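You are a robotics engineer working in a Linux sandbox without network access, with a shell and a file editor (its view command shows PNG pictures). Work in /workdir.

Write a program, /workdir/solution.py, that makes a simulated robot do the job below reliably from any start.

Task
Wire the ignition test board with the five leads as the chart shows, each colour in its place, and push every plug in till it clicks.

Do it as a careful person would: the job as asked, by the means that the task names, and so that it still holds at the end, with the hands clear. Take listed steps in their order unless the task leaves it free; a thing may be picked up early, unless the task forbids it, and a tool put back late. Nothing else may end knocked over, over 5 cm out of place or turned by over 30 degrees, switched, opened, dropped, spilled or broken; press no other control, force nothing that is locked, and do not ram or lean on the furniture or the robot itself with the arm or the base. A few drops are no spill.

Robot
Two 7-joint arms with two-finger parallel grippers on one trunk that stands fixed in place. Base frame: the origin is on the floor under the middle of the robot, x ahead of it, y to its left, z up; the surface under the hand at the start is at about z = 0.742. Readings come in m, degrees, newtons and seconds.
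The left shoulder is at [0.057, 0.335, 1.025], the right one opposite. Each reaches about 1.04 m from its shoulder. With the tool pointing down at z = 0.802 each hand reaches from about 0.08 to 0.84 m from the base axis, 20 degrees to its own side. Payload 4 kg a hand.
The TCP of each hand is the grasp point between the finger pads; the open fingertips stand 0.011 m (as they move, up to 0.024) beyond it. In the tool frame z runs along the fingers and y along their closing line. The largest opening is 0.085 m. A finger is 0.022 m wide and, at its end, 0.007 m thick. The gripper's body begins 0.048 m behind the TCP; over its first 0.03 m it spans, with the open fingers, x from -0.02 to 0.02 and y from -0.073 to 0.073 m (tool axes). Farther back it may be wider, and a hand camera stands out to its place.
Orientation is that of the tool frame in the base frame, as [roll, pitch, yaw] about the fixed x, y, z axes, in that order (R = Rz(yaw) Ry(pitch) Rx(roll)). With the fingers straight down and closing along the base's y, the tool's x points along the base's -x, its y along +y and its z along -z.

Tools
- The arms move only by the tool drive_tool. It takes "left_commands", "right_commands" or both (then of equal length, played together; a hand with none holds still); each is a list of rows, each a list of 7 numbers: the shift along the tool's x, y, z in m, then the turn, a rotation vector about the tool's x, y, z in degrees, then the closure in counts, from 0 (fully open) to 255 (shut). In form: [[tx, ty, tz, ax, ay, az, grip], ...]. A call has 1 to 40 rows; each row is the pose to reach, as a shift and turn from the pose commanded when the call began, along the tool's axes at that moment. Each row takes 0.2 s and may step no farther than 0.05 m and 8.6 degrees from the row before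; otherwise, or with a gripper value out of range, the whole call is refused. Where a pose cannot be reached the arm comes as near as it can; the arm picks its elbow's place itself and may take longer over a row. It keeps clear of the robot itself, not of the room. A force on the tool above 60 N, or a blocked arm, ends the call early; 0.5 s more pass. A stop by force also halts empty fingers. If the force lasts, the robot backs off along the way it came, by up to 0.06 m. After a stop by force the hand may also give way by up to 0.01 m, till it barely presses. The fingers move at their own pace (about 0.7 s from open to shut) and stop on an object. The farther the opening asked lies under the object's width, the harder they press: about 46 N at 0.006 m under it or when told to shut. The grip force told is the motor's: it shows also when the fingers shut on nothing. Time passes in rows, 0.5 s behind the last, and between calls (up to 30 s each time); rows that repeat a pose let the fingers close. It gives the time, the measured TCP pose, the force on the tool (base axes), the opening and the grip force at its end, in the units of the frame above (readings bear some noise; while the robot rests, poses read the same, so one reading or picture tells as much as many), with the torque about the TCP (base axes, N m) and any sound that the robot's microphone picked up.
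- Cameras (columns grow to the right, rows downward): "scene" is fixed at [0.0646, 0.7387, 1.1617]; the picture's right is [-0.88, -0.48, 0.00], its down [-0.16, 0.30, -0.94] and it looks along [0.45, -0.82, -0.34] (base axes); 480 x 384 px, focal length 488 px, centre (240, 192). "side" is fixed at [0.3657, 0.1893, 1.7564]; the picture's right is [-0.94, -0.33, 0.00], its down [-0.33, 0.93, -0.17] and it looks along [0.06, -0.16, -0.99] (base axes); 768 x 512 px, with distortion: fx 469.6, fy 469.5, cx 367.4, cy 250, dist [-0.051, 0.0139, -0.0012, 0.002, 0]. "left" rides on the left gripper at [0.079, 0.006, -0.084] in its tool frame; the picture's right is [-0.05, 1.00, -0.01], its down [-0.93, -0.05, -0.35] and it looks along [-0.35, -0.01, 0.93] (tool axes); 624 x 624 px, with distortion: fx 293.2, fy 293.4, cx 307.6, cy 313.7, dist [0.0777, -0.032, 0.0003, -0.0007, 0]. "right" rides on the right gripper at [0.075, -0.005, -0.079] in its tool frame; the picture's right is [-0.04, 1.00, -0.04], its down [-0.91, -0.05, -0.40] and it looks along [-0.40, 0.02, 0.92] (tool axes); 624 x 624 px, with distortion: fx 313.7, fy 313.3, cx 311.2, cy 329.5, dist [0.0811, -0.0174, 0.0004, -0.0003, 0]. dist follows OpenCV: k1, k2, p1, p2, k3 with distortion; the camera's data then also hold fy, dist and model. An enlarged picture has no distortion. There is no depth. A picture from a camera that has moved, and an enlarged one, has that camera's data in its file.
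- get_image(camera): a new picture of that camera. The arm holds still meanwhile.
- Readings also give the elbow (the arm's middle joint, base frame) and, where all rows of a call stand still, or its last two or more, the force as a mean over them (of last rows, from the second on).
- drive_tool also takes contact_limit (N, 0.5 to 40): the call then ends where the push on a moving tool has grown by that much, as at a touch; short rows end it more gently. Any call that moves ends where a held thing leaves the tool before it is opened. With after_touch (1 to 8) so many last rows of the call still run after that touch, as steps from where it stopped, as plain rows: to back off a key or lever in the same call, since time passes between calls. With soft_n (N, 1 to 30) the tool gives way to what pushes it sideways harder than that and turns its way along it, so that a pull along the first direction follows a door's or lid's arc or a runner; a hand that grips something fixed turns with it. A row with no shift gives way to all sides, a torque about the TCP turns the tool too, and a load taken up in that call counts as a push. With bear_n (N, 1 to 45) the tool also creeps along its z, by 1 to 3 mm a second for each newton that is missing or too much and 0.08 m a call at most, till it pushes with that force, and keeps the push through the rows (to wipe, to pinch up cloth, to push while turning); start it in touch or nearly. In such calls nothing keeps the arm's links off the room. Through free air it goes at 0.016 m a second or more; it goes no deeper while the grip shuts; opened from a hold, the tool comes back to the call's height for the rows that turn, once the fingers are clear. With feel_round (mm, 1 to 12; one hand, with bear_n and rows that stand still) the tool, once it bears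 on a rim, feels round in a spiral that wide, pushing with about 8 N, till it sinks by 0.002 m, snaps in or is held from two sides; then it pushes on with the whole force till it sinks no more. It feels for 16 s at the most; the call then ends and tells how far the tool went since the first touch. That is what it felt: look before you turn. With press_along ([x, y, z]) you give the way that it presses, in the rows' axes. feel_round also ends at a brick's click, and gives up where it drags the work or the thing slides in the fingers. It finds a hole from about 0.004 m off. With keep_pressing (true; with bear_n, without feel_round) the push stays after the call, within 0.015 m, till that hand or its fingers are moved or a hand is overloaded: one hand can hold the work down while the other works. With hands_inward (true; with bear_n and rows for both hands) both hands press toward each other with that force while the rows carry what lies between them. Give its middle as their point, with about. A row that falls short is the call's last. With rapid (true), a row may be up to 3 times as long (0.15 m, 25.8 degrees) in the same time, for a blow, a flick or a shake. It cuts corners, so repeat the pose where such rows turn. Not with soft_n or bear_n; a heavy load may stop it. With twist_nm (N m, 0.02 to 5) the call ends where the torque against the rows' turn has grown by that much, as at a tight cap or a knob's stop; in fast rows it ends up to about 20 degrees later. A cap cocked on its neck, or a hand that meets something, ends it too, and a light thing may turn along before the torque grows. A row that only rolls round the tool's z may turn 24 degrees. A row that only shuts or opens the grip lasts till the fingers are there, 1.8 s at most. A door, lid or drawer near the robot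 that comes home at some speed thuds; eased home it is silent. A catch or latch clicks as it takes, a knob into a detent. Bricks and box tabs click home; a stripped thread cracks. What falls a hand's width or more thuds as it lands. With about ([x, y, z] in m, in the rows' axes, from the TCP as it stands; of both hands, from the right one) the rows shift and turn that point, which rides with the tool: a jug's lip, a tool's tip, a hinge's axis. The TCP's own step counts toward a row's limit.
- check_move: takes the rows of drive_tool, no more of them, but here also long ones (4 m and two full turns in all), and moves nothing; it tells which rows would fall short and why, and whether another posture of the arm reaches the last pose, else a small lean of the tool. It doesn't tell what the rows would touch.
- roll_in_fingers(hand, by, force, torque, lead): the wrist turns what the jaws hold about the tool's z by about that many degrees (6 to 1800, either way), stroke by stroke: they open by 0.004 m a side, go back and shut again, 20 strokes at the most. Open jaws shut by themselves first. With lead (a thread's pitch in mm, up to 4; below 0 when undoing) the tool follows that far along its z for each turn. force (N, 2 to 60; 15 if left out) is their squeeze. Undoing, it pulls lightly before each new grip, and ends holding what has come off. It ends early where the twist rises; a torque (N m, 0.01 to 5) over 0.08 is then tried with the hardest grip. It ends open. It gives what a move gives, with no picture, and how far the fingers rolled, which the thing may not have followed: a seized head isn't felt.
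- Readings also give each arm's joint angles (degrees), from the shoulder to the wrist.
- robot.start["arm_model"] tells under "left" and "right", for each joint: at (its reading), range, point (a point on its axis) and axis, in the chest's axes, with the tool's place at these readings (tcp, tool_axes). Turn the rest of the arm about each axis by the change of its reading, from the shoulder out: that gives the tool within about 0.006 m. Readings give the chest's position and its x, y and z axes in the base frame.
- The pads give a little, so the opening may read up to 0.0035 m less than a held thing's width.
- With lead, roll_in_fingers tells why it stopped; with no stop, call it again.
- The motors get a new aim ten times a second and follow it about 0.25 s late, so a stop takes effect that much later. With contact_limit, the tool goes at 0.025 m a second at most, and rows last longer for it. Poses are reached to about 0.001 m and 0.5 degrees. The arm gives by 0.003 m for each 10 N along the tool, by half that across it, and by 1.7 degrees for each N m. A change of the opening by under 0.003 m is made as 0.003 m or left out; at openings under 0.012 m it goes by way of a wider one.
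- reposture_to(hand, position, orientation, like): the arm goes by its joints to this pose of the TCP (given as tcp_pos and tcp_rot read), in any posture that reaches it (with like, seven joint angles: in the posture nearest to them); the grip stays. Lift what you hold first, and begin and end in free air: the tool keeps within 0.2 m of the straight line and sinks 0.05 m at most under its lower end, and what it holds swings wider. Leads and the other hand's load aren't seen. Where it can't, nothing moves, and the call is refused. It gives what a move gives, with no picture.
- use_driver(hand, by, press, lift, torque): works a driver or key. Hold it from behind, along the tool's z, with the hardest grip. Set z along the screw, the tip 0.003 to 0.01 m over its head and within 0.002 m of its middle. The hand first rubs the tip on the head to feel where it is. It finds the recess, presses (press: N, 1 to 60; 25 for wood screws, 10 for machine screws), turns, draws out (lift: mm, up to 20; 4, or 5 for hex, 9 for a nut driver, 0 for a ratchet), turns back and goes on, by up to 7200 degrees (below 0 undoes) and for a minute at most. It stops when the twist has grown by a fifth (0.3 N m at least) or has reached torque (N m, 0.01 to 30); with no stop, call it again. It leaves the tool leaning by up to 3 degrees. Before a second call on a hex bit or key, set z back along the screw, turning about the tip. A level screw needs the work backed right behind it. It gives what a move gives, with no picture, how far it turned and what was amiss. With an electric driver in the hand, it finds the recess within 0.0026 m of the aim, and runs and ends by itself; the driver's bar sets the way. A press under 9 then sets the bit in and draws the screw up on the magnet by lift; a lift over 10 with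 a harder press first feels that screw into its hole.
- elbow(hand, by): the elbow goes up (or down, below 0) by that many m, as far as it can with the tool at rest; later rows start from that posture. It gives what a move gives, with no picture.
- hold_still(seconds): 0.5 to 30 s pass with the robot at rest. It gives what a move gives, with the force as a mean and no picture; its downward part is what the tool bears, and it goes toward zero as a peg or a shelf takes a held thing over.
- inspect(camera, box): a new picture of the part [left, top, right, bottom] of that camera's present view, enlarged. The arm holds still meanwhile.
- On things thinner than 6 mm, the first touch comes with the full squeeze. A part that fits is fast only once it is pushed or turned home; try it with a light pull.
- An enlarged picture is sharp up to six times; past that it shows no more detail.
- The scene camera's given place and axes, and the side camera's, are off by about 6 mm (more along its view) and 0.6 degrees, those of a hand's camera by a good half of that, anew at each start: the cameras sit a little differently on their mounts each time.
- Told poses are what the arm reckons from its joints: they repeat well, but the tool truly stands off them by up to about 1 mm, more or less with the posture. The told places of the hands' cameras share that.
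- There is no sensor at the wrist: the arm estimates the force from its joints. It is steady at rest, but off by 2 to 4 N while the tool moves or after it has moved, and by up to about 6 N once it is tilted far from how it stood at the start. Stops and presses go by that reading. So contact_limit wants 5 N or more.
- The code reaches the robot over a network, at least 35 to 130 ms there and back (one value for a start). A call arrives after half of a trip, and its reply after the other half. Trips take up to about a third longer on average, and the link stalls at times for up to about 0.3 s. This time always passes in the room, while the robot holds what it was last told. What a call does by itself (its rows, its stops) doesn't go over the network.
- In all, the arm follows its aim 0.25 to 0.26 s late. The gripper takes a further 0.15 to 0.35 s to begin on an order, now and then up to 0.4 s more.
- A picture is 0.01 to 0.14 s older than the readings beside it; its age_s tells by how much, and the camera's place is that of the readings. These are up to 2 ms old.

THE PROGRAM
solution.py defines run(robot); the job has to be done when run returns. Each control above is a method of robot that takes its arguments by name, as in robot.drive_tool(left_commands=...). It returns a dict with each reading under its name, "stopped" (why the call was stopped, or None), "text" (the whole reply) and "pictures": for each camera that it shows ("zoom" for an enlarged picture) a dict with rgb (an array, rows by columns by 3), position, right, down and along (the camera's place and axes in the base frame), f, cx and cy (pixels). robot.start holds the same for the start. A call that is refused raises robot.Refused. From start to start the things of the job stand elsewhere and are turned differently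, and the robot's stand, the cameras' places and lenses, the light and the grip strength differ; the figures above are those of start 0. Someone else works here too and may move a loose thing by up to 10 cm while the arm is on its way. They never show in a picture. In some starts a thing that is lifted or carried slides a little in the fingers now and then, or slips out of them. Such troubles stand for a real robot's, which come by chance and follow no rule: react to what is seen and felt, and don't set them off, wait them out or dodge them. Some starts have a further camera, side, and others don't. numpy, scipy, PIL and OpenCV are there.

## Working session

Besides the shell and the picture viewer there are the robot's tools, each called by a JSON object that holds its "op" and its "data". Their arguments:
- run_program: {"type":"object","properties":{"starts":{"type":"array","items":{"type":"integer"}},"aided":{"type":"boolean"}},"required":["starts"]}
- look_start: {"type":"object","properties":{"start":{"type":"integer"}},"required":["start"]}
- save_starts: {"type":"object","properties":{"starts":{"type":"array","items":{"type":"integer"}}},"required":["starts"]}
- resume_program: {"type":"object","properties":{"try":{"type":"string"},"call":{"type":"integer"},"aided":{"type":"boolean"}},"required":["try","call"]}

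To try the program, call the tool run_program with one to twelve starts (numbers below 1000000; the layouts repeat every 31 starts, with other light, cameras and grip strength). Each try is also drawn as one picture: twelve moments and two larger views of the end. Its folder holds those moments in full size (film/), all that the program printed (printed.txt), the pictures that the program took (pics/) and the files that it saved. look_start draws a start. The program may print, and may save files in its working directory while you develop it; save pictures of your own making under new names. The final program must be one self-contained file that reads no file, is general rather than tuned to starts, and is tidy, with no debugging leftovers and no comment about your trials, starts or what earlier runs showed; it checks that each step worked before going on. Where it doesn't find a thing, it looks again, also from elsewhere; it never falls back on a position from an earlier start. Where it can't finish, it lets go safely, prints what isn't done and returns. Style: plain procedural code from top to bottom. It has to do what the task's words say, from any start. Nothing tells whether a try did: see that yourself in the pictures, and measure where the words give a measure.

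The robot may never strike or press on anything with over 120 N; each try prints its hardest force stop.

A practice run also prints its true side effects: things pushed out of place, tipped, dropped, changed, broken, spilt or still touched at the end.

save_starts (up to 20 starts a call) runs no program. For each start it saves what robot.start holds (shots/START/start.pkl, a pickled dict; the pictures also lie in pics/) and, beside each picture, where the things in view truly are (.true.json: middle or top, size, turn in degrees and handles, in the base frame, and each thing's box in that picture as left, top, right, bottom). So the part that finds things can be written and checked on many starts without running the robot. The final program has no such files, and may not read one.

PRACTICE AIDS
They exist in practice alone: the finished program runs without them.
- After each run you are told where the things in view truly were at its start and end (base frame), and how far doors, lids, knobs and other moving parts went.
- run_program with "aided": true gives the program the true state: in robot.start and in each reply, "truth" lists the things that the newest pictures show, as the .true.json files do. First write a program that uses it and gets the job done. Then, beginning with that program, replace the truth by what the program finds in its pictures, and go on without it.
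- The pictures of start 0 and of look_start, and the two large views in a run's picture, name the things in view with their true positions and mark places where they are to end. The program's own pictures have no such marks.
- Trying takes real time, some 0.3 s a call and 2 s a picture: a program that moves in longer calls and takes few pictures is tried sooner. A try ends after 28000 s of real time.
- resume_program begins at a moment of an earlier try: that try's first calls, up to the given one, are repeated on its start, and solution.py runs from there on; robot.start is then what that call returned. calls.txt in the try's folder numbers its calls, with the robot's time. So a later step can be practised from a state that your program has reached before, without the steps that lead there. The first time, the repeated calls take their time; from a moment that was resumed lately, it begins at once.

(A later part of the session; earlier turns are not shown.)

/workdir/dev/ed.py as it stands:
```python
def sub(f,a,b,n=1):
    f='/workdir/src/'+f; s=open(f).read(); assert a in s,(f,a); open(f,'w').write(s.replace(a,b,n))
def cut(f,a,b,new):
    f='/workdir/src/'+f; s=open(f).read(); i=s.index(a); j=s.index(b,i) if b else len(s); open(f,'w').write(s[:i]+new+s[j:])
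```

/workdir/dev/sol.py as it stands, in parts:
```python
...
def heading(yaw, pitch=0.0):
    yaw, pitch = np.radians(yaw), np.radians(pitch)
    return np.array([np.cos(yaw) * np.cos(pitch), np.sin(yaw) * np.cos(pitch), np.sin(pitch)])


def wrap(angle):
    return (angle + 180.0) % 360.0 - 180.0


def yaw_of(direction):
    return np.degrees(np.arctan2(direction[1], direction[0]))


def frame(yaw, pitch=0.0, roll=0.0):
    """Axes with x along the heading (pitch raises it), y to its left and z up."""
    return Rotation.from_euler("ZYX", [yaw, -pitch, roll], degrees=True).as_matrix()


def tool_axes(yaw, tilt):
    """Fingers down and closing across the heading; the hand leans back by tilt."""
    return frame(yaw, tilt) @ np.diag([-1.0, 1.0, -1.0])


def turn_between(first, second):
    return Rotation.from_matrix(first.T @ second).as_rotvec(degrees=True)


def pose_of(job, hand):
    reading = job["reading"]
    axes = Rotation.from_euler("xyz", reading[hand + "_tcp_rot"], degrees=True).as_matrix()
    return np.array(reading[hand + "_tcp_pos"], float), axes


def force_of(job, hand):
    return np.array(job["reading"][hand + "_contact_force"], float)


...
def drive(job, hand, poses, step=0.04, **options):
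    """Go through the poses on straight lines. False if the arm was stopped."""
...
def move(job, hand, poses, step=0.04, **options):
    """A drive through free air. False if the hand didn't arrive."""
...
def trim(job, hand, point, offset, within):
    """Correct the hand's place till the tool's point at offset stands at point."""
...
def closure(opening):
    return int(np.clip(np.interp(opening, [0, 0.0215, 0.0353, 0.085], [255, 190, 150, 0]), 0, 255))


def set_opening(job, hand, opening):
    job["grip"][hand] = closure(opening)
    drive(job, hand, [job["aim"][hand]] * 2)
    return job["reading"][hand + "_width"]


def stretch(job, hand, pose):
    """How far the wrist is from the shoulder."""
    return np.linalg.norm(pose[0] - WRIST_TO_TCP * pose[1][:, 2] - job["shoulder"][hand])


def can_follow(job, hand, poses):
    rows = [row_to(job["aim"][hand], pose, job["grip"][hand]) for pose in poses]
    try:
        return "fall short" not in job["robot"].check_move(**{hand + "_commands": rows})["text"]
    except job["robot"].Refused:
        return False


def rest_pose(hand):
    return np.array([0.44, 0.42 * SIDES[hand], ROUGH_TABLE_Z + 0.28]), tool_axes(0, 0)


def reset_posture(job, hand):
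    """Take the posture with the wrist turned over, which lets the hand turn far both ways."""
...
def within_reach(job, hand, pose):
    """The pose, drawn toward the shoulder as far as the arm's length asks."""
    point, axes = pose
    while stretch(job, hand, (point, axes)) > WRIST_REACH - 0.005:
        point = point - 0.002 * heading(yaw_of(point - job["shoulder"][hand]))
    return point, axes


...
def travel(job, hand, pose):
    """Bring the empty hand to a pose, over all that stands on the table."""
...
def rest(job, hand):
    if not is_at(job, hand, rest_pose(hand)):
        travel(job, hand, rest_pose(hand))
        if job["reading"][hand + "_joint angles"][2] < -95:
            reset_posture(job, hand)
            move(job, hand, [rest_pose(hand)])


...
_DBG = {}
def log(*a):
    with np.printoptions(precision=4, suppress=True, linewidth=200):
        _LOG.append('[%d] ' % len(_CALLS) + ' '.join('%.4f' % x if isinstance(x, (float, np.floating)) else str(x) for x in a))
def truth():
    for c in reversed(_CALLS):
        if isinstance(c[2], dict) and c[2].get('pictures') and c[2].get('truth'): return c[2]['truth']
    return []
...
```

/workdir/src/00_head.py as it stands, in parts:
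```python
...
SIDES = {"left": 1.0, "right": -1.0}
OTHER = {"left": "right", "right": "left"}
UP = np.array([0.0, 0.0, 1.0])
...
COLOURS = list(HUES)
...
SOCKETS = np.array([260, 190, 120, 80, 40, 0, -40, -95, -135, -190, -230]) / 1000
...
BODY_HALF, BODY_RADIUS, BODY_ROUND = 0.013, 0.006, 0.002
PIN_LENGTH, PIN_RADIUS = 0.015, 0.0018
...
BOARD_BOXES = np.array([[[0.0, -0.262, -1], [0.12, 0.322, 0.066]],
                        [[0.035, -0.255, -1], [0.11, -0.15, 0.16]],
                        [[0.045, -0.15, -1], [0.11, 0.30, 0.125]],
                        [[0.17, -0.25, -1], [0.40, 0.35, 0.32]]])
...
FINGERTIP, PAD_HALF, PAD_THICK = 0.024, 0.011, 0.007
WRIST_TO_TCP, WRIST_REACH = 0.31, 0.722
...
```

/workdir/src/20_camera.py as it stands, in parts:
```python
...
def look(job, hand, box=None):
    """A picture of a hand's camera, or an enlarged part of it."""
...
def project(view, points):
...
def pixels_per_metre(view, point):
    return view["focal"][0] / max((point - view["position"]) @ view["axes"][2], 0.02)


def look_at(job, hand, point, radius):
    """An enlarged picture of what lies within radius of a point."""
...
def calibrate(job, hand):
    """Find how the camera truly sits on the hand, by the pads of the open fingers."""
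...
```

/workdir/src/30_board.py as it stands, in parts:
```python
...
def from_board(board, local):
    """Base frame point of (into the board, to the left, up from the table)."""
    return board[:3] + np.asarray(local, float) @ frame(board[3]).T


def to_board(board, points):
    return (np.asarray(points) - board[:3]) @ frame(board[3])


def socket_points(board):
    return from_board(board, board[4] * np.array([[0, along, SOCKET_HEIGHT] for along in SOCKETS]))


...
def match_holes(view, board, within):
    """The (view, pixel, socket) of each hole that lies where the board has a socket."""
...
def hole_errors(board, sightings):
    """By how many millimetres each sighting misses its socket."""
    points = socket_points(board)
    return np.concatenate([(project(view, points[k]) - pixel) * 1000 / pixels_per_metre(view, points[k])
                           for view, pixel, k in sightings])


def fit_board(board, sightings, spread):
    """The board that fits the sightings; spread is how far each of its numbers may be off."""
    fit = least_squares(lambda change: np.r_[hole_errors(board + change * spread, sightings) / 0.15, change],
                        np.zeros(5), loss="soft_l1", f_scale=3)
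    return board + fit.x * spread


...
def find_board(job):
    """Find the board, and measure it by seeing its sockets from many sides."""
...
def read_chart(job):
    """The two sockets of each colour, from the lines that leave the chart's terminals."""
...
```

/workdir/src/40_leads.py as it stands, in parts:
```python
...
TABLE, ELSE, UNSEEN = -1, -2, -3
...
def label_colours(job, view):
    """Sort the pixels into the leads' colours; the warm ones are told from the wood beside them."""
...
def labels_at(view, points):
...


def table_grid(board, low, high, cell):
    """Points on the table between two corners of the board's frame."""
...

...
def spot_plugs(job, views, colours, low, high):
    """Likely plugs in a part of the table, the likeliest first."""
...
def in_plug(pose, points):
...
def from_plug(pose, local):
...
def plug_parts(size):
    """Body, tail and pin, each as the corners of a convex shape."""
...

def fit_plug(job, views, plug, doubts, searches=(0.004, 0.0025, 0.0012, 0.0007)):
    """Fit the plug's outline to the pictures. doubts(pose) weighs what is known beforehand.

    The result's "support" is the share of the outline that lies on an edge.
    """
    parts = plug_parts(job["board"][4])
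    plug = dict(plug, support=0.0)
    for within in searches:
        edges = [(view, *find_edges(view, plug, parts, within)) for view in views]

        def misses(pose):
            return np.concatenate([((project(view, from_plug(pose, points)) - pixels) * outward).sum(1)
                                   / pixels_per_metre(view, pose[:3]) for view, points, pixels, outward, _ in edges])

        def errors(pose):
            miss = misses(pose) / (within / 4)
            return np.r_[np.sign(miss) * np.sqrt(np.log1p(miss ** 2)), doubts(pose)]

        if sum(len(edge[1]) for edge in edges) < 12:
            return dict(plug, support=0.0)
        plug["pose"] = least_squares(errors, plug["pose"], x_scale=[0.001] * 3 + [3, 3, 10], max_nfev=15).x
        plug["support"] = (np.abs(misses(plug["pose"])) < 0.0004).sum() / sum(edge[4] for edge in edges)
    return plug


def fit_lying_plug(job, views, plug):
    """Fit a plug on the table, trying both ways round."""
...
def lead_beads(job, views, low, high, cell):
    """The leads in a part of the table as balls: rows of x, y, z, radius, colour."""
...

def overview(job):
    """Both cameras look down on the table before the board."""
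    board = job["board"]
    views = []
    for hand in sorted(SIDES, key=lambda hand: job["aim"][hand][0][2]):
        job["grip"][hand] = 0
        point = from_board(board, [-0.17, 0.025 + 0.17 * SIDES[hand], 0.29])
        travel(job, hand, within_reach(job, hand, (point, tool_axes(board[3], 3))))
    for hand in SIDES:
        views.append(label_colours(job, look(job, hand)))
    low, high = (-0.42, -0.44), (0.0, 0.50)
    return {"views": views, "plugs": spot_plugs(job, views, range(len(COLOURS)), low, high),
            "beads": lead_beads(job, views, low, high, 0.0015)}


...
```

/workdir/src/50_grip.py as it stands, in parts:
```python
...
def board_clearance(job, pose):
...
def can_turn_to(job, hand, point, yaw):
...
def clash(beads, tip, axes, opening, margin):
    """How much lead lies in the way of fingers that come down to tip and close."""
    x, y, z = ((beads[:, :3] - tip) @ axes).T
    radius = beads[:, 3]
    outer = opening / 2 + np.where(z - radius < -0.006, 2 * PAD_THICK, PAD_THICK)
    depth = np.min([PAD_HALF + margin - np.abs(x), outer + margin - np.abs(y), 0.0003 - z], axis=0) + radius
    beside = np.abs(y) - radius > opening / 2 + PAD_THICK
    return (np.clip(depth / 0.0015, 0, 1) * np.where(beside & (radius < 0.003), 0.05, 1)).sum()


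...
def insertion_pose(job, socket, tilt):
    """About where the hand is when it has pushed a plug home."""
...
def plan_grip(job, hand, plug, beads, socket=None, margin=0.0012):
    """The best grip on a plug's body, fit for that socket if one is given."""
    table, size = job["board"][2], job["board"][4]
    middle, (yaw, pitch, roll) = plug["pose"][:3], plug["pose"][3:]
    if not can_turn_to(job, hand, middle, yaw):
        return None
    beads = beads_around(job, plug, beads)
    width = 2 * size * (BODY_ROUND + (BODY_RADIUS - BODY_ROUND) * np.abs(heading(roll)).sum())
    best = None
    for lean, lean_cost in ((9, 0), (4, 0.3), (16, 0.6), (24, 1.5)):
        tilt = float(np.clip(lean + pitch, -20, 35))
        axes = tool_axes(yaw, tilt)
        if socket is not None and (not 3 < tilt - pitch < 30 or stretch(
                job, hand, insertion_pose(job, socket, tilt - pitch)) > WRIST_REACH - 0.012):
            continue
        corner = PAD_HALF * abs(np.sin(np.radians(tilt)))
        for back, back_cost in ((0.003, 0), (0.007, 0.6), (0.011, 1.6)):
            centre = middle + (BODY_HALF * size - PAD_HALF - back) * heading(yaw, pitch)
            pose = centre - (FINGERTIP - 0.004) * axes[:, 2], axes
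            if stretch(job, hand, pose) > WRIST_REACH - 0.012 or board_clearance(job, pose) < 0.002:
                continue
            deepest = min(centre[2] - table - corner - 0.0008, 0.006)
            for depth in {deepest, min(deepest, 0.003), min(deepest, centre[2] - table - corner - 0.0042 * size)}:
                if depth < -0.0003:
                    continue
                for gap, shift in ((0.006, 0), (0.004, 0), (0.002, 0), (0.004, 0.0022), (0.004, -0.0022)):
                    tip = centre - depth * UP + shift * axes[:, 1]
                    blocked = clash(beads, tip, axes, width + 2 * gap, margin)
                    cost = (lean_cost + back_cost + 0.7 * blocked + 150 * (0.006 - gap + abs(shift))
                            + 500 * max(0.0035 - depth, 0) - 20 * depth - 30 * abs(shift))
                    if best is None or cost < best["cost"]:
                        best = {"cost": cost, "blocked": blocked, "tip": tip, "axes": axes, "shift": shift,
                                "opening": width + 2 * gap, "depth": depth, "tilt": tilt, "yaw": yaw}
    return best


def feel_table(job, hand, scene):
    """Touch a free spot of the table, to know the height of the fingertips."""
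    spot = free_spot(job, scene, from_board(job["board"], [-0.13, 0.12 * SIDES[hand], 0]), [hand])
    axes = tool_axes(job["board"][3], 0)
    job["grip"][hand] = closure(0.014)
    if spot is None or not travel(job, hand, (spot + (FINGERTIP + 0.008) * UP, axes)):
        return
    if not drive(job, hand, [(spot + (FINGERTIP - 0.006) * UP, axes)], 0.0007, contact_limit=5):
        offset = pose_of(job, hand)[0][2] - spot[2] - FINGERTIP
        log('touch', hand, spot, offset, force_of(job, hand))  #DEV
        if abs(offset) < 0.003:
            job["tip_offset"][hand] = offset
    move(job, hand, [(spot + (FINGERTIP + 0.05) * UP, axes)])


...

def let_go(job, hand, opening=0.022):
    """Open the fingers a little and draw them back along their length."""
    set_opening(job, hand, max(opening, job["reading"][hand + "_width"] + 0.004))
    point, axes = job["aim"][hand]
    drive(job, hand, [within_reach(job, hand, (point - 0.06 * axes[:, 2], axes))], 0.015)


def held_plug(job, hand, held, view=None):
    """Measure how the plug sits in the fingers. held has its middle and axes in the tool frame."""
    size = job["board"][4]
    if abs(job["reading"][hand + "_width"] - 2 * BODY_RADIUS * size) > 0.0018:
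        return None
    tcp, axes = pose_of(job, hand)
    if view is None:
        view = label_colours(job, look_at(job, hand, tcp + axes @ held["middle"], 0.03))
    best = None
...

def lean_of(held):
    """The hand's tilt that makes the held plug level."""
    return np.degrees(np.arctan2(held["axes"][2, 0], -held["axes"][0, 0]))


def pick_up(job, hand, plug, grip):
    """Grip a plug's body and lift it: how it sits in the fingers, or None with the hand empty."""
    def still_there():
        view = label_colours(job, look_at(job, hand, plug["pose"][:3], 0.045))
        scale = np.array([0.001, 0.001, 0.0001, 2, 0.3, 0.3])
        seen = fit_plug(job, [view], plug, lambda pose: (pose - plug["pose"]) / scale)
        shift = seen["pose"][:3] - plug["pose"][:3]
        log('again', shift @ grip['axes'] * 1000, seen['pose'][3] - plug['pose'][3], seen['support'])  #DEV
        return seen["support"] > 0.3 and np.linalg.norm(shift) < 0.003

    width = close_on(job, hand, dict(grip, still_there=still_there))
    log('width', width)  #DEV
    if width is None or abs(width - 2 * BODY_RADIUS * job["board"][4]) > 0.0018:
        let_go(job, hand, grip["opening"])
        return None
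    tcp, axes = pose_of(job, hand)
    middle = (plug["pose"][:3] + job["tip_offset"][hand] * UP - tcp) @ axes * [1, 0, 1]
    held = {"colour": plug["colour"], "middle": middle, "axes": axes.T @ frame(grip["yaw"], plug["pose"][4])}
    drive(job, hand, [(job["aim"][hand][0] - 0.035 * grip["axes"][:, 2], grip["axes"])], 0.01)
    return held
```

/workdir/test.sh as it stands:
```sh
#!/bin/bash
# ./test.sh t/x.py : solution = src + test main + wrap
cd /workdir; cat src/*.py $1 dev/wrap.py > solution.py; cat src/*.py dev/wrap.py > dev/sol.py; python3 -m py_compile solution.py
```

```bash
cd /workdir && python3 - <<'E'
import sys; sys.path.insert(0,'dev')
from ed import *
cut('40_leads.py','def overview',None,'''def trace_cord(beads, plug):
    """Follow a plug's cord from its body on: the points, and how far along each lies."""
    own = beads[beads[:, 4] == plug["colour"], :3]
    path = list(from_plug(plug["pose"], [[-0.015, 0, 0], [-0.019, 0, 0], [-0.023, 0, 0]]))
    while len(path) < 80 and len(own):
        ahead, aside, up = ((own - path[-1]) @ frame(yaw_of(path[-1] - path[-3]))).T
        cost = np.where((ahead > 0.0035) & (ahead < 0.026) & (np.abs(aside) < 0.0015 + 0.5 * ahead),
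                        ahead + 2.5 * np.abs(aside) + 0.2 * np.abs(up), np.inf)
        if np.isinf(cost.min()):
            break
        near = own[np.linalg.norm(own[:, :2] - own[cost.argmin(), :2], axis=1) < 0.0025]
        path.append(np.r_[near[:, :2].mean(0), np.median(near[:, 2])])
    path = np.array(path)
    path[:, 2] = ndimage.median_filter(path[:, 2], 5, mode="nearest")
    return path, 0.015 + np.r_[0, np.cumsum(np.linalg.norm(np.diff(path[:, :2], axis=0), axis=1))]


def overview(job, shift=(0, 0)):
    """Both cameras look down on the table before the board."""
    board = job["board"]
    for hand in sorted(SIDES, key=lambda hand: job["aim"][hand][0][2]):
        job["grip"][hand] = 0
        point = from_board(board, [shift[0] - 0.17, shift[1] + 0.025 + 0.17 * SIDES[hand], 0.29])
        travel(job, hand, within_reach(job, hand, (point, tool_axes(board[3], 6))))
    views = [label_colours(job, look(job, hand)) for hand in SIDES]
    low, high = (-0.42, -0.44), (0.0, 0.50)
    plugs, beads = spot_plugs(job, views, range(len(COLOURS)), low, high), lead_beads(job, views, low, high, 0.0015)
    for plug in plugs:
        plug["score"] += 4 * min(trace_cord(beads, plug)[1][-1], 0.1)
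    job["scene"] = {"views": views, "plugs": plugs, "beads": beads}


def close_look(job, hand, point):
    """Three near pictures of a point; they also renew the scene's beads round it."""
    board, scene = job["board"], job["scene"]
    rest(job, OTHER[hand])
    job["grip"][hand] = 0
    views = []
    for back, left, tilt in ((0.04, 0.11, 0), (0.04, -0.11, 0), (0.17, 0.0, 8)):
        axes = tool_axes(board[3], tilt)
        tcp = point + frame(board[3]) @ [-back, left * SIDES[hand], 0] - axes @ job["camera"][hand]["mount"][0]
        pose = within_reach(job, hand, (np.r_[max(tcp[0], 0.27), tcp[1], board[2] + 0.21], axes))
        if not (views and move(job, hand, [pose])):
            travel(job, hand, pose)
        views.append(label_colours(job, look_at(job, hand, point, 0.10)))
    spot = to_board(board, point)[:2]
    far = np.abs(to_board(board, scene["beads"][:, :3])[:, :2] - spot).max(1) > 0.075
    scene["beads"] = np.vstack([scene["beads"][far],
                                lead_beads(job, views, spot - 0.075, np.minimum(spot + 0.075, [0, 9]), 0.0008)])
    return views


def measure_plug(job, hand, plug):
    """The plug as it is seen from near, or None if it isn't there."""
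    middle = plug["pose"][:3]
    views = close_look(job, hand, middle - 0.015 * heading(plug["pose"][3]))
    spot = to_board(job["board"], middle)[:2]
    near = [other for other in spot_plugs(job, views, [plug["colour"]], spot - 0.06, spot + 0.06)
            if np.linalg.norm(other["pose"][:2] - middle[:2]) < 0.03 and not is_seated(job, other)]
    fits = [fit_lying_plug(job, views, other) for other in near[:3]]
    log('close', [(f['pose'], round(float(f['score']), 2), round(float(f['support']), 2)) for f in fits])  #DEV
    fits = [fit for fit in fits if fit["support"] > 0.35 and not is_seated(job, fit)]
    return max(fits, key=lambda fit: fit["support"] - 20 * np.linalg.norm(fit["pose"][:2] - middle[:2]), default=None)


def is_seated(job, plug):
    """Whether this is one of the plugs that have been pushed home."""
    into, left, up = to_board(job["board"], plug["pose"][:3])
    return any(colour == plug["colour"] and abs(left - SOCKETS[socket] * job["board"][4]) < 0.01
               and into + 0.5 * up > -0.018 for socket, colour in job["seated"].items())
''')
sub('40_leads.py','''def fit_plug(job, views, plug, doubts, searches=(0.004, 0.0025, 0.0012, 0.0007)):''','''def fit_plug(job, views, plug, doubts, searches=(0.004, 0.0025, 0.0012, 0.0007), with_pin=True):''')
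sub('40_leads.py','''    parts = plug_parts(job["board"][4])
''','''    parts = plug_parts(job["board"][4])[:3 if with_pin else 2]
''')

f='50_grip.py'
sub(f,'((9, 0), (4, 0.3), (16, 0.6), (24, 1.5))','((9, 0), (6, 0.4), (16, 0.6), (24, 1.5))')
sub(f,'500 * max(0.0035 - depth, 0)','500 * max(0.0028 - depth, 0)')
sub(f,'not 3 < tilt - pitch < 30','not 5 < tilt - pitch < 30')
sub(f,'''    beside = np.abs(y) - radius > opening / 2 + PAD_THICK
''','''    beside = np.abs(y) > opening / 2 + PAD_THICK
''')
cut(f,'def feel_table','def let_go','''def plan_cord_grip(job, hand, plug, beads, near=None, from_far_end=False):
    """The best grip on a plug's cord, close to the plug (or to the cord's far end)."""
    table = job["board"][2]
    cord, run = trace_cord(beads, plug)
    if from_far_end:
        cord, run = cord[::-1], 0.04 + run[-1] - run[::-1]
    best = None
    for ahead in run[(run > 0.027) & (run < min(0.19, run[-1] - 0.008))]:
        piece = cord[np.abs(run - ahead) < 0.012]
        middle = piece.mean(0)
        if near is not None and np.linalg.norm(middle[:2] - near[:2]) > 0.05:
            continue
        others = beads[np.linalg.norm(beads[:, :2] - middle[:2], axis=1) < 0.04]
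        apart = cKDTree(cord[np.abs(run - ahead) < 0.025, :2]).query(others[:, :2])[0]
        others = others[(others[:, 4] != plug["colour"]) | (apart > 0.0045)]
        for turn in (0, 180):
            yaw = wrap(yaw_of(piece[0] - piece[-1]) + turn)
            axes = tool_axes(yaw, 0)
            low = np.r_[middle[:2], max(piece[:, 2].min() - 0.006, table + 0.0002)]
            pose = low + FINGERTIP * UP, axes
            if (not can_turn_to(job, hand, low, yaw) or stretch(job, hand, pose) > WRIST_REACH - 0.012
                    or board_clearance(job, pose) < 0.004):
                continue
            for opening, shift in ((0.017, 0), (0.013, 0), (0.013, 0.003), (0.013, -0.003)):
                tip = low + shift * axes[:, 1]
                blocked = clash(others, tip, axes, opening, 0.001) + 9 * (shift != 0 and ahead < 0.037)
                cost = 0.7 * blocked + 25 * ahead + turn / 180 + 80 * (0.017 - opening + abs(shift))
                if best is None or cost < best["cost"]:
                    best = {"cost": cost, "blocked": blocked, "tip": tip, "axes": axes, "opening": opening,
                            "ahead": ahead, "turn": turn, "hand": hand}
    return best


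def feel_table(job, hand):
    """Touch a free spot of the table, to know the height of the fingertips."""
    spot = free_spot(job, from_board(job["board"], [-0.13, 0.12 * SIDES[hand], 0]), [hand])
    axes = tool_axes(job["board"][3], 0)
    job["grip"][hand] = closure(0.014)
    rest(job, OTHER[hand])
    if not travel(job, hand, (spot + (FINGERTIP + 0.008) * UP, axes)):
        return
    if not drive(job, hand, [(spot + (FINGERTIP - 0.006) * UP, axes)], 0.0007, contact_limit=5):
        offset = pose_of(job, hand)[0][2] - spot[2] - FINGERTIP
        log('touch', hand, spot, offset, force_of(job, hand))  #DEV
        if abs(offset) < 0.003:
            job["tip_offset"][hand] = offset
    move(job, hand, [(spot + (FINGERTIP + 0.05) * UP, axes)])


def free_spot(job, wish, hands, other_end=None):
    """A roomy point of the table before the board, near the wished one and in reach of the hands."""
    board = job["board"]
    grid = table_grid(board, (-0.28, -0.34), (-0.04, 0.40), 0.002)
    seen = np.array([labels_at(view, grid + 0.002 * UP) for view in job["scene"]["views"]])
    bare = (seen == TABLE).any(0) & ~(seen >= 0).any(0)
    room = ndimage.distance_transform_edt(np.pad(bare, 1))[21:-21, 21:-21] * 0.002
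    grid = grid[20:-20, 20:-20]
    cost = np.linalg.norm(grid - wish, axis=-1) - 8 * np.minimum(room, 0.03)
    for hand in hands:
        wrist = grid + (FINGERTIP + WRIST_TO_TCP + 0.05) * UP
        cost += 20 * np.maximum(np.linalg.norm(wrist - job["shoulder"][hand], axis=-1) - WRIST_REACH + 0.03, 0)
    if other_end is not None:
        cost += 10 * np.maximum(np.linalg.norm(grid - other_end, axis=-1) - 0.25, 0)
    return grid.reshape(-1, 3)[cost.argmin()]


def hover(job, hand, grip):
    """Bring the open fingers over a grip."""
    job["grip"][hand] = closure(grip["opening"])
    return travel(job, hand, (grip["tip"] - (FINGERTIP + 0.05) * grip["axes"][:, 2], grip["axes"]))


def close_on(job, hand, grip):
    """Come down along the fingers and shut them: the width held, or None if the way was barred."""
    axes = grip["axes"]
    point = grip["tip"] - FINGERTIP * axes[:, 2] + job["tip_offset"][hand] * UP
    if drive(job, hand, [(point - 0.014 * axes[:, 2], axes)], 0.005, contact_limit=7):
        trim(job, hand, point - 0.014 * axes[:, 2], np.zeros(3), 0.0008)
        aim = job["aim"][hand][0] + 0.014 * axes[:, 2]
        if drive(job, hand, [(aim, axes)], 0.002, contact_limit=6):
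            trim(job, hand, point, np.zeros(3), 0.0008)
    short = (point - pose_of(job, hand)[0]) @ axes[:, 2]
    log('down', (pose_of(job, hand)[0] - point) @ axes * 1000, force_of(job, hand))  #DEV
    return set_opening(job, hand, 0) if short < 0.0025 else None


''')
cut(f,'def held_plug','def lean_of','''def holds_body(job, hand):
    return abs(job["reading"][hand + "_width"] - 2 * BODY_RADIUS * job["board"][4]) < 0.0016


def fit_held(job, view, held, slide=0.0, turn=0.0, with_pin=True):
    """Fit the plug in the fingers, beginning from where it was, slid and turned so much."""
    tcp, axes = view["tool"]
    middle = held["middle"] + [slide, 0, 0]
    turned = axes @ Rotation.from_euler("y", turn, degrees=True).as_matrix() @ held["axes"]
    yaw, down, roll = Rotation.from_matrix(turned).as_euler("ZYX", degrees=True)

    def doubts(pose):
        return np.r_[((pose[:3] - tcp) @ axes - middle) / [0.002, 0.001, 0.001],
                     turn_between(turned, frame(*pose[3:])) / [0.3, 4, 0.3]]

    plug = {"colour": held["colour"], "pose": np.r_[tcp + axes @ middle, yaw, -down, roll]}
    plug = fit_plug(job, [view], plug, doubts, (0.003, 0.0015, 0.001, 0.0005), with_pin)
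    pin = from_plug(plug["pose"], [(BODY_HALF + PIN_LENGTH) * job["board"][4], 0, 0])
    return {"colour": held["colour"], "middle": (plug["pose"][:3] - tcp) @ axes, "pin": (pin - tcp) @ axes,
            "axes": axes.T @ frame(*plug["pose"][3:]), "support": plug["support"]}


def held_plug(job, hand, held):
    """Measure how the plug sits in the fingers: its middle, pin's end and axes in the tool frame."""
    if not holds_body(job, hand):
        return None
    tcp, axes = pose_of(job, hand)
    view = label_colours(job, look_at(job, hand, tcp + axes @ held["middle"], 0.032))
    best = {"support": 0.0}
    for slide, turn in ((0, 0), (0.004, 0), (-0.004, 0), (0, 14), (0, -14), (0.008, 0), (0, 28), (0, -28)):
        best = max(fit_held(job, view, held, slide, turn), best, key=lambda fit: fit["support"])
        if best["support"] > 0.7:
            break
    log('held', best['middle'] * 1000, 'lean', lean_of(best), 'was', held['middle'] * 1000, lean_of(held), 'support', best['support'])  #DEV
    return best if best["support"] > 0.5 else None


''')
cut(f,'def pick_up',None,'''def pick_up(job, hand, plug, grip):
    """Grip a plug's body and lift it: how it sits in the fingers, or None with the hand empty."""
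    if not hover(job, hand, grip):
        return None
    view = label_colours(job, look_at(job, hand, plug["pose"][:3], 0.045))
    seen = fit_plug(job, [view], plug, lambda pose: (pose - plug["pose"]) / [0.001, 0.001, 0.0001, 2, 0.3, 0.3])
    shift = (seen["pose"][:3] - plug["pose"][:3]) @ grip["axes"]
    log('again', shift * 1000, seen['pose'][3] - plug['pose'][3], seen['support'])  #DEV
    if seen["support"] < 0.3 or np.linalg.norm(shift) > 0.004:
        return None
    width = close_on(job, hand, dict(grip, tip=grip["tip"] + shift[1] * grip["axes"][:, 1]))
    log('width', width)  #DEV
    if width is None or not holds_body(job, hand):
        let_go(job, hand, grip["opening"])
        return None
    tcp, axes = pose_of(job, hand)
    middle = (plug["pose"][:3] + job["tip_offset"][hand] * UP - tcp) @ axes * [1, 0, 1]
    held = {"colour": plug["colour"], "middle": middle, "axes": axes.T @ frame(grip["yaw"], plug["pose"][4])}
    held["pin"] = middle + (BODY_HALF + PIN_LENGTH) * job["board"][4] * held["axes"][:, 0]

    # A pin that lies under a cord, or sticks in the board, is first drawn straight back.
    along, left, up = in_plug(plug["pose"] * [1, 1, 1, 1, 1, 0], job["scene"]["beads"][:, :3]).T
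    covered = ((along > 0.016) & (along < 0.032) & (np.abs(left) < 0.005) & (up > 0)).sum() > 2
    point = job["aim"][hand][0]
    if covered or to_board(job["board"], tcp + axes @ held["pin"])[0] > -0.003:
        point = point - 0.022 * heading(grip["yaw"])
        drive(job, hand, [(point, grip["axes"])], 0.003, contact_limit=30)
    drive(job, hand, [(point - 0.025 * grip["axes"][:, 2], grip["axes"])], 0.005, contact_limit=10)
    return held


def carry(job, hand, goal, other_end, slack=0.28, lowest=0.07):
    """Take a lead's end to a pose, high enough for its cord to clear the others. False if it pulls."""
    board = job["board"]
    begin, begin_axes = job["aim"][hand]
    yaws = [yaw_of(-axes[:, 0]) for axes in (begin_axes, goal[1])]
    tilts = [np.degrees(np.arcsin(-axes[2, 0])) for axes in (begin_axes, goal[1])]
    for top in (min(0.03 + 1.3 * np.linalg.norm((goal[0] - begin)[:2]), 0.22), 0):
        way = []
        for part in np.linspace(0, 1, 6):
            local = to_board(board, begin + part * (goal[0] - begin))
            local[0] = min(local[0], -0.10)
            apart = 0.2 if other_end is None else np.linalg.norm((from_board(board, local) - other_end)[:2])
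            local[2] = FINGERTIP + max(min(np.sqrt(max(slack ** 2 - apart ** 2, 0)), top), lowest)
            axes = tool_axes(np.interp(part, (0, 1), yaws), np.interp(part, (0, 1), tilts))
            way.append(within_reach(job, hand, (from_board(board, local), axes)))
        if can_follow(job, hand, way + [goal]):
            break
    return move(job, hand, way + [goal], 0.02, contact_limit=8)


def lay_down(job, hand, wish, hands, other_end, ahead=0.0, turn=0, tilt=0.0):
    """Lay a plug on a free spot, pointing to the board, and let go. It is held ahead of the fingers so far."""
    board = job["board"]
    spot = free_spot(job, wish, hands, other_end)

    def awkwardness(yaw):
        fingers = spot - ahead * heading(yaw)
        apart = 0 if other_end is None else np.linalg.norm(fingers - other_end)
        return (abs(yaw - board[3]) / 60 + 60 * max(-0.24 - to_board(board, fingers)[0], 0)
                + 60 * max(apart + ahead - 0.28, 0) + 9 * (not can_turn_to(job, hand, fingers, wrap(yaw + turn))))

    yaw = min(board[3] + np.arange(-75, 76, 15), key=awkwardness)
    axes = tool_axes(wrap(yaw + turn), tilt)
    above = within_reach(job, hand, (spot - 0.4 * ahead * heading(yaw) + (FINGERTIP + 0.04 + ahead) * UP, axes))
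    down = spot - ahead * heading(yaw) + (FINGERTIP + 0.006) * UP
    log('lay', to_board(board, spot), yaw)  #DEV
    if not carry(job, hand, above, other_end, 0.28 - ahead, 0.04 + ahead):
        point, axes = job["aim"][hand]
        into, left, _ = to_board(board, point)
        down = from_board(board, [np.clip(into, -0.28, -0.09), left, FINGERTIP + 0.008])
    drive(job, hand, [within_reach(job, hand, (down, axes))], 0.008, contact_limit=7)
    let_go(job, hand)


def draw_clear(job, plug, hands, other_end, from_far_end=False):
    """Lift a plug out by its cord and lay it where it can be gripped."""
    grips = [plan_cord_grip(job, hand, plug, job["scene"]["beads"], None, from_far_end) for hand in SIDES]
    grip = min(filter(None, grips), default=None,
               key=lambda grip: grip["cost"] + 4 * np.linalg.norm(grip["tip"] - job["shoulder"][grip["hand"]]))
    if grip is None:
        return
    hand = grip["hand"]
    close_look(job, hand, grip["tip"])
    grip = plan_cord_grip(job, hand, plug, job["scene"]["beads"], grip["tip"], from_far_end) or grip
    log('cord grip', {a: b for a, b in grip.items() if a != 'axes'})  #DEV
    if not hover(job, hand, grip):
        return
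    width = close_on(job, hand, grip)
    log('cord width', width)  #DEV
    if width is None or width > 0.0145:
        let_go(job, hand, grip["opening"])
        return
    lay_down(job, hand, grip["tip"], {hand, *hands}, other_end, grip["ahead"], grip["turn"])
''')
E
cat > src/60_insert.py <<'E'


# ---------------------------------------------------------------- plugging in

def pin_pose(job, held, socket, offset):
    """The hand's pose with the plug square to the board and its pin's end offset from a socket."""
    board = job["board"]
    axes = tool_axes(board[3], lean_of(held))
    return socket_points(board)[socket] + frame(board[3]) @ offset - axes @ held["pin"], axes


def sits_well(job, held):
    """Whether the plug can go home as it is held, before the fingers meet the board."""
    corner = np.array([-PAD_HALF, 0, FINGERTIP])
    free = (held["pin"] - corner) @ held["axes"][:, 0] - PIN_LENGTH * job["board"][4]
    return 2 < lean_of(held) < 33 and free > 0 and held["middle"][2] < FINGERTIP + 0.002


def locate_socket(job, hand, held, socket):
    """Bring the pin before a socket, placing the board by what this hand sees. Gives the last picture."""
    camera_side = job["camera"][hand]["mount"][0][1] + job["correction"][hand][0]
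    board = np.r_[job["board"][:2], job["table"], job["board"][3:]]
    sightings = []
    for offset, radius in (([-0.04, 0.02, 0.11], 0.11), ([-0.035, 0.38 * camera_side, 0.01], 0.04),
                           ([-0.012, 0.3 * camera_side, 0], 0.038)):
        move(job, hand, [pin_pose(job, held, socket, offset)], 0.015)
        tcp, axes = pose_of(job, hand)
        middle = socket_points(board)[socket] if radius > 0.1 else tcp + axes @ (held["middle"] + held["pin"]) / 2
        view = look_at(job, hand, middle, radius)
        sightings += [seen for seen in match_holes(view, job["board"], 0.004 if sightings else 0.014)
                      if seen[2] not in job["seated"]]
        if sightings:
            job["board"] = fit_board(board, sightings, np.array([0.005, 0.005, 0.0008, 0.5, 0]))
        elif radius < 0.1:
            return None
    log('socket', [int(k) for _, _, k in sightings], (job['board'] - board) * [1000, 1000, 1000, 1, 0], np.abs(hole_errors(job['board'], sightings)).max())  #DEV
    return view if any(seen[2] == socket for seen in sightings) else None


def pin_depth(job, hand, held, socket):
    tcp, axes = pose_of(job, hand)
    return (tcp + axes @ held["pin"] - socket_points(job["board"])[socket]) @ heading(job["board"][3])


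def bear(job, hand, **options):
    """A call in which the hand presses by itself."""
    drive(job, hand, [job["aim"][hand]] * 6, **options)
    job["aim"][hand] = pose_of(job, hand)


def enter(job, hand, held, socket):
    """Put the pin into the socket, feeling round if it meets the rim. Gives the force read in free air."""
    inward = heading(job["board"][3])
    point, axes = pin_pose(job, held, socket, [-0.003, 0, 0])
    move(job, hand, [(point, axes)])
    trim(job, hand, point + axes @ held["pin"], held["pin"], 0.0005)
    idle = force_of(job, hand)
    drive(job, hand, [(job["aim"][hand][0] + 0.011 * inward, axes)], 0.0015, contact_limit=10)
    log('entered', pin_depth(job, hand, held, socket), force_of(job, hand) - idle)  #DEV
    if pin_depth(job, hand, held, socket) < 0.003:
        bear(job, hand, bear_n=9, feel_round=4, press_along=(inward @ axes).tolist())
        log('felt', pin_depth(job, hand, held, socket), job['reading']['text'][:300])  #DEV
    return idle if pin_depth(job, hand, held, socket) >= 0.003 else None


def clicked(job):
    return "snap" in job["heard"] or "click" in job["heard"]


def push(job, hand, held, socket, idle, deepest):
    """Push on in small steps till the plug clicks, then take the push off."""
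    inward = heading(job["board"][3])
    for _ in range(30):
        force = force_of(job, hand) - idle
        along, home = force @ inward, clicked(job)
        log('push %.1f' % (pin_depth(job, hand, held, socket) * 1000), np.round(force @ frame(job['board'][3]), 1))  #DEV
        if along < -45 or pin_depth(job, hand, held, socket) > deepest:
            break
        sideways = force - along * inward
        give = 0.00008 * np.sign(sideways) * np.maximum(np.abs(sideways) - 3, 0)
        point, axes = job["aim"][hand]
        if not drive(job, hand, [(point + 0.0012 * inward + give, axes)]) or home:
            break
    point, axes = job["aim"][hand]
    ahead = (point - pose_of(job, hand)[0]) @ inward
    drive(job, hand, [(point - max(ahead - 0.001, 0) * inward, axes)])
    return clicked(job)


def hold_board(job, hand, socket):
    """Press the board down with this hand, on the bare front of its top, well beside a socket."""
    board = job["board"]
    left = SOCKETS[socket] * board[4] + 0.21 * SIDES[hand]
    if not SOCKETS[-1] - 0.01 < left / board[4] < SOCKETS[0] + 0.04:
        return False
    spot = from_board(board, [0.022, left, BOARD_BOXES[0, 1, 2] * board[4]])
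    job["grip"][hand] = 255
    for tilt in (12, 22, 32, 42):
        axes = tool_axes(board[3] - 30 * SIDES[hand], tilt)
        point = spot - FINGERTIP * axes[:, 2]
        if stretch(job, hand, (point + 0.04 * UP, axes)) < WRIST_REACH - 0.01:
            if not travel(job, hand, (point + 0.03 * UP, axes)):
                return False
            drive(job, hand, [(point - 0.005 * UP, axes)], 0.002, contact_limit=6)
            bear(job, hand, bear_n=30, keep_pressing=True, press_along=(-UP @ axes).tolist())
            log('holding', force_of(job, hand), job['reading']['text'][:200])  #DEV
            return True
    return False


def push_home(job, hand, held, socket, idle):
    """Push till the plug clicks; where the board slides away instead, the other hand holds it."""
    deepest = PIN_LENGTH * job["board"][4] + 0.001
    if not push(job, hand, held, socket, idle, deepest) and holds_body(job, hand):
        helper = OTHER[hand]
        if hold_board(job, helper, socket):
            push(job, hand, held, socket, idle, pin_depth(job, hand, held, socket) + 0.008)
        rest(job, helper)
    return clicked(job)


def plug_in(job, hand, held, socket, other_end):
    """Take the held plug to a socket and push it home, or else lay it down. The hand ends empty."""
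    standoff = [-0.085, 0, 0.035]
    arrived = carry(job, hand, pin_pose(job, held, socket, standoff), other_end)
    for _ in range(3):
        seen = arrived and held_plug(job, hand, held)
        if not seen or not sits_well(job, seen):
            break
        held = seen
        view = locate_socket(job, hand, held, socket)
        if view is None:
            job["board_in_doubt"] = True
            break
        seen = fit_held(job, label_colours(job, view), held, with_pin=False)
        tcp, axes = view["tool"]
        slid = np.linalg.norm(np.diff(project(view, tcp + [held["pin"], seen["pin"]] @ axes.T), axis=0))
        log('slid', slid / pixels_per_metre(view, tcp + axes @ held["pin"]), seen['support'], lean_of(seen))  #DEV
        if holds_body(job, hand) and slid < 0.0012 * pixels_per_metre(view, tcp + axes @ held["pin"]):
            job["heard"] = ""
            idle = enter(job, hand, held, socket)
            if clicked(job) or (idle is not None and push_home(job, hand, held, socket, idle)):
                look_at(job, hand, socket_points(job["board"])[socket], 0.03)  #DEV
                let_go(job, hand)
                return True
            point, axes = pose_of(job, hand)
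            drive(job, hand, [(point - 0.025 * heading(job["board"][3]), axes)], 0.004)
        arrived = move(job, hand, [pin_pose(job, held, socket, standoff)], 0.015)
    if job["reading"][hand + "_width"] > 0.001:
        lay_down(job, hand, pin_pose(job, held, socket, standoff)[0], [hand], other_end,
                 tilt=float(np.clip(lean_of(held), -10, 25)))
    else:
        let_go(job, hand)
    return False


def check_seats(job):
    """Look at each plug in the board; one that stands out of their row no longer counts as seated."""
    board = job["board"]
    depths = {}
    for hand, side in SIDES.items():
        rest(job, OTHER[hand])
        job["grip"][hand] = 0
        pose = from_board(board, [-0.06, 0.02 + 0.135 * side, 0.18]), tool_axes(board[3], 8)
        travel(job, hand, within_reach(job, hand, pose))
        for socket, colour in job["seated"].items():
            if (SOCKETS[socket] - 0.02) * side > 0:
                middle = socket_points(board)[socket] - BODY_HALF * board[4] * heading(board[3])
                view = label_colours(job, look_at(job, hand, middle, 0.04))

                def doubts(pose):
                    return np.r_[(pose[:3] - middle) @ frame(board[3]) / [0.01, 0.003, 0.0003],
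                                 (pose[3:] - [board[3], 0, 0]) / [2, 1, 20]]

                fits = [fit_plug(job, [view], {"colour": colour, "pose": np.r_[middle + depth * heading(board[3]),
                                                                             board[3], 0, 0]}, doubts, with_pin=False)
                        for depth in (0, -0.006, 0.006)]
                best = max(fits, key=lambda fit: fit["support"])
                log('seat', socket, (best['pose'][:3] - middle) @ frame(board[3]) * 1000, best['pose'][3:], best['support'])  #DEV
                if best["support"] > 0.3:
                    depths[socket] = (best["pose"][:3] - middle) @ heading(board[3])
    places, values = SOCKETS[list(depths)], np.array(list(depths.values()))
    row = least_squares(lambda line: np.r_[values - np.polyval(line, places), line / 50] / 0.001, [0, 0], loss="cauchy")
    job["seated"] = {socket: job["seated"][socket] for socket, miss in zip(depths, row.fun) if miss > -3.5}
E
cat > src/90_main.py <<'E'


# ---------------------------------------------------------------- the job

def begin(robot):
    start = robot.start
    job = {"robot": robot, "reading": start, "heard": "", "aim": {}, "camera": {}, "shoulder": {},
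           "grip": {hand: 0 for hand in SIDES}, "correction": {hand: np.zeros(6) for hand in SIDES},
           "tip_offset": {hand: 0.0 for hand in SIDES}, "wood": np.array([120.0, 100.0, 70.0]),
           "seated": {}, "setbacks": [], "board_in_doubt": False}
    for hand in SIDES:
        tcp, axes = job["aim"][hand] = pose_of(job, hand)
        view = job["camera"][hand] = look(job, hand)
        view["mount"] = (view["told"][0] - tcp) @ axes, view["told"][1] @ axes
        job["shoulder"][hand] = np.add(start["chest position"], start["arm_model"][hand]["point"][1])
    _DBG['job'] = job  #DEV
    return job


def prepare(job):
    """Calibrate the cameras, find the board and read its chart. Gives what went wrong, if anything."""
    for hand in SIDES:
        reset_posture(job, hand)
    for hand in SIDES:
        for yaw in (30, -30, 0):
            if calibrate(job, hand):
                break
            travel(job, hand, (rest_pose(hand)[0], tool_axes(yaw, -15)))
    if not (find_board(job) or find_board(job)):
        return "the board's sockets were not found"
    job["chart"] = read_chart(job)
    if job["chart"] is None:
        return "the chart could not be read"
    overview(job)
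    for hand in SIDES:
        feel_table(job, hand)
    return None


def free_sockets(job, colour):
    return [socket for socket in job["chart"][COLOURS[colour]] if socket not in job["seated"]]


def note_setback(job, plug, kind):
    log('setback', kind)  #DEV
    job["setbacks"].append((plug["colour"], plug["pose"][:2], kind))


def setbacks(job, plug, kind):
    """How often this has gone wrong with a plug where it now lies."""
    return sum(colour == plug["colour"] and what == kind and np.linalg.norm(place - plug["pose"][:2]) < 0.009
               for colour, place, what in job["setbacks"])


def loose_plugs(job, colour):
    plugs = [plug for plug in job["scene"]["plugs"] if plug["colour"] == colour
             and not is_seated(job, plug) and setbacks(job, plug, "unseen") < 2]
    plugs.sort(key=lambda plug: 0.4 * setbacks(job, plug, "unseen") - plug["score"])
    return plugs[:len(free_sockets(job, colour))]


def lead_ends(job, colour):
    """The plugs of a lead that are known, loose or seated."""
    board = job["board"]
    middles = socket_points(board) - BODY_HALF * board[4] * heading(board[3])
    return loose_plugs(job, colour) + [{"colour": colour, "pose": np.r_[middles[socket], board[3], 0, 0]}
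                                       for socket, seated in job["seated"].items() if seated == colour]


def best_move(job, colour):
    """The easiest way to take a plug of this lead to one of its sockets: (cost, plug, socket, hand)."""
    moves = []
    for plug in loose_plugs(job, colour):
        for socket in free_sockets(job, colour):
            for hand in SIDES:
                grip = plan_grip(job, hand, plug, job["scene"]["beads"], socket, 0)
                cost = 0 if grip else 9
                grip = grip or plan_grip(job, hand, plug, job["scene"]["beads"], None, 0)
                cost += min(grip["cost"], 4 + grip["cost"] / 30) if grip else 9
                cost += 4 * setbacks(job, plug, "blocked") + 2 * setbacks(job, plug, "missed")
                cost += 12 * np.linalg.norm(plug["pose"][:3] - socket_points(job["board"])[socket])
                cost += 3 * np.linalg.norm(plug["pose"][:3] - job["shoulder"][hand])
                cost += 3 * stretch(job, hand, insertion_pose(job, socket, 9)) - 4 * SOCKETS[socket] * SIDES[hand]
                moves.append((cost, plug, socket, hand))
    return min(moves, key=lambda move: move[0], default=(40, None, None, None))


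def burial(job, colour):
    """How badly this lead, once plugged in, would lie over the loose plugs of the others."""
    board = job["board"]
    ends = SOCKETS[job["chart"][COLOURS[colour]]] * board[4]
    cost = 0
    for other in set(range(len(COLOURS))) - {colour}:
        for plug in loose_plugs(job, other):
            into, left, _ = to_board(board, plug["pose"][:3])
            if into > -0.2 and ends.min() - 0.02 < left < ends.max() + 0.02:
                cost += 1.5 + 8 * abs(ends.mean() - SOCKETS[job["chart"][COLOURS[other]]].mean() * board[4])
    return cost


def work_on(job, colour):
    """One go at a lead: seat a plug of it, or make one easier to grip."""
    _, plug, socket, hand = best_move(job, colour)
    others = [end for end in lead_ends(job, colour) if end is not plug]
    other_end = others[0]["pose"][:3] if others else None
    if plug is None:
        if others:
            draw_clear(job, others[0], [], other_end, from_far_end=True)
        return
    log('TAKE', COLOURS[colour], to_board(job['board'], plug['pose'][:3]), plug['pose'][3], socket, hand)  #DEV
    seen = measure_plug(job, hand, plug)
    log('truth', [(t['centre'], t['yaw'] + 90, t['tilt']) for t in truth() if t['name'] == COLOURS[colour] + ' plug'])  #DEV
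    if seen is None:
        note_setback(job, plug, "unseen")
        return
    pusher = min(SIDES, key=lambda hand: stretch(job, hand, insertion_pose(job, socket, 9)))
    for target in (socket, None):
        grip = plan_grip(job, hand, seen, job["scene"]["beads"], target)
        log('grip', target, grip and {a: round(float(b), 4) for a, b in grip.items() if a not in ('axes', 'tip')})  #DEV
        if grip and grip["blocked"] < 3 + 8 * max(setbacks(job, plug, "blocked") - 1, 0) \
                and setbacks(job, plug, "missed") % 3 < 2:
            held = pick_up(job, hand, seen, grip)
            if held is None:
                note_setback(job, plug, "missed")
            elif target is None:
                lay_down(job, hand, seen["pose"][:3], {hand, pusher}, other_end,
                         tilt=float(np.clip(lean_of(held), -10, 25)))
            elif plug_in(job, hand, held, socket, other_end):
                job["seated"][socket] = colour
            return
    note_setback(job, plug, "missed" if setbacks(job, plug, "missed") % 3 == 2 else "blocked")
    if best_move(job, colour)[1] is plug or setbacks(job, plug, "blocked") != 1:
        draw_clear(job, seen, [pusher], other_end)


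def wire(job):
    """Work on the leads, one after the other, till all plugs are seen to be home."""
    goes = np.zeros(len(COLOURS))
    shifts = [(0, 0), (0, 0), (-0.04, 0.07), (0.04, -0.07)]
    fruitless = 0
    for _ in range(60):
        if len(job["seated"]) == 2 * len(COLOURS):
            check_seats(job)
        unfinished = [colour for colour in range(len(COLOURS)) if free_sockets(job, colour)]
        if not unfinished or fruitless > 15:
            return
        if job["board_in_doubt"]:
            job["board_in_doubt"] = False
            find_board(job)
        overview(job, shifts[fruitless % len(shifts)])
        log('scene', ' '.join('%s%.2f' % (COLOURS[p['colour']][0], p['score']) for p in job['scene']['plugs'] if not is_seated(job, p)))  #DEV
        colour = min(unfinished, key=lambda colour: best_move(job, colour)[0] / 2 + burial(job, colour)
                     + 20 * len(free_sockets(job, colour)) + goes[colour] ** 2)
        before = len(job["seated"])
        work_on(job, colour)
        job["board"][2] = job["table"]
        gained = len(job["seated"]) > before
        fruitless, goes[colour] = (0, 0) if gained else (fruitless + 1, goes[colour] + 1)


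def run(robot):
    job = begin(robot)
    trouble = prepare(job)
    if trouble is None:
        wire(job)
    for hand in sorted(SIDES, key=lambda hand: job["aim"][hand][0][2]):
        job["grip"][hand] = 0
        rest(job, hand)
    if trouble:
        print(f"Not done: no lead is plugged in, because {trouble}.")
        return
    for colour, name in enumerate(COLOURS):
        for socket in free_sockets(job, colour):
            print(f"Not done: the {name} lead is not home in socket {socket + 1} from the left.")
    print(f"{len(job['seated'])} of {2 * len(COLOURS)} plugs are home.")
E
cat > t/lim.py <<'E'


_work = work_on
def work_on(job, colour):
    _DBG['n'] = _DBG.get('n', 0) + 1
    if _DBG['n'] > LIMIT: raise StopIteration
    _work(job, colour)
_wire = wire
def wire(job):
    try: _wire(job)
    except StopIteration: log('LIMIT')
LIMIT = 16
E
./test.sh t/lim.py
```

```text
(no output)
```

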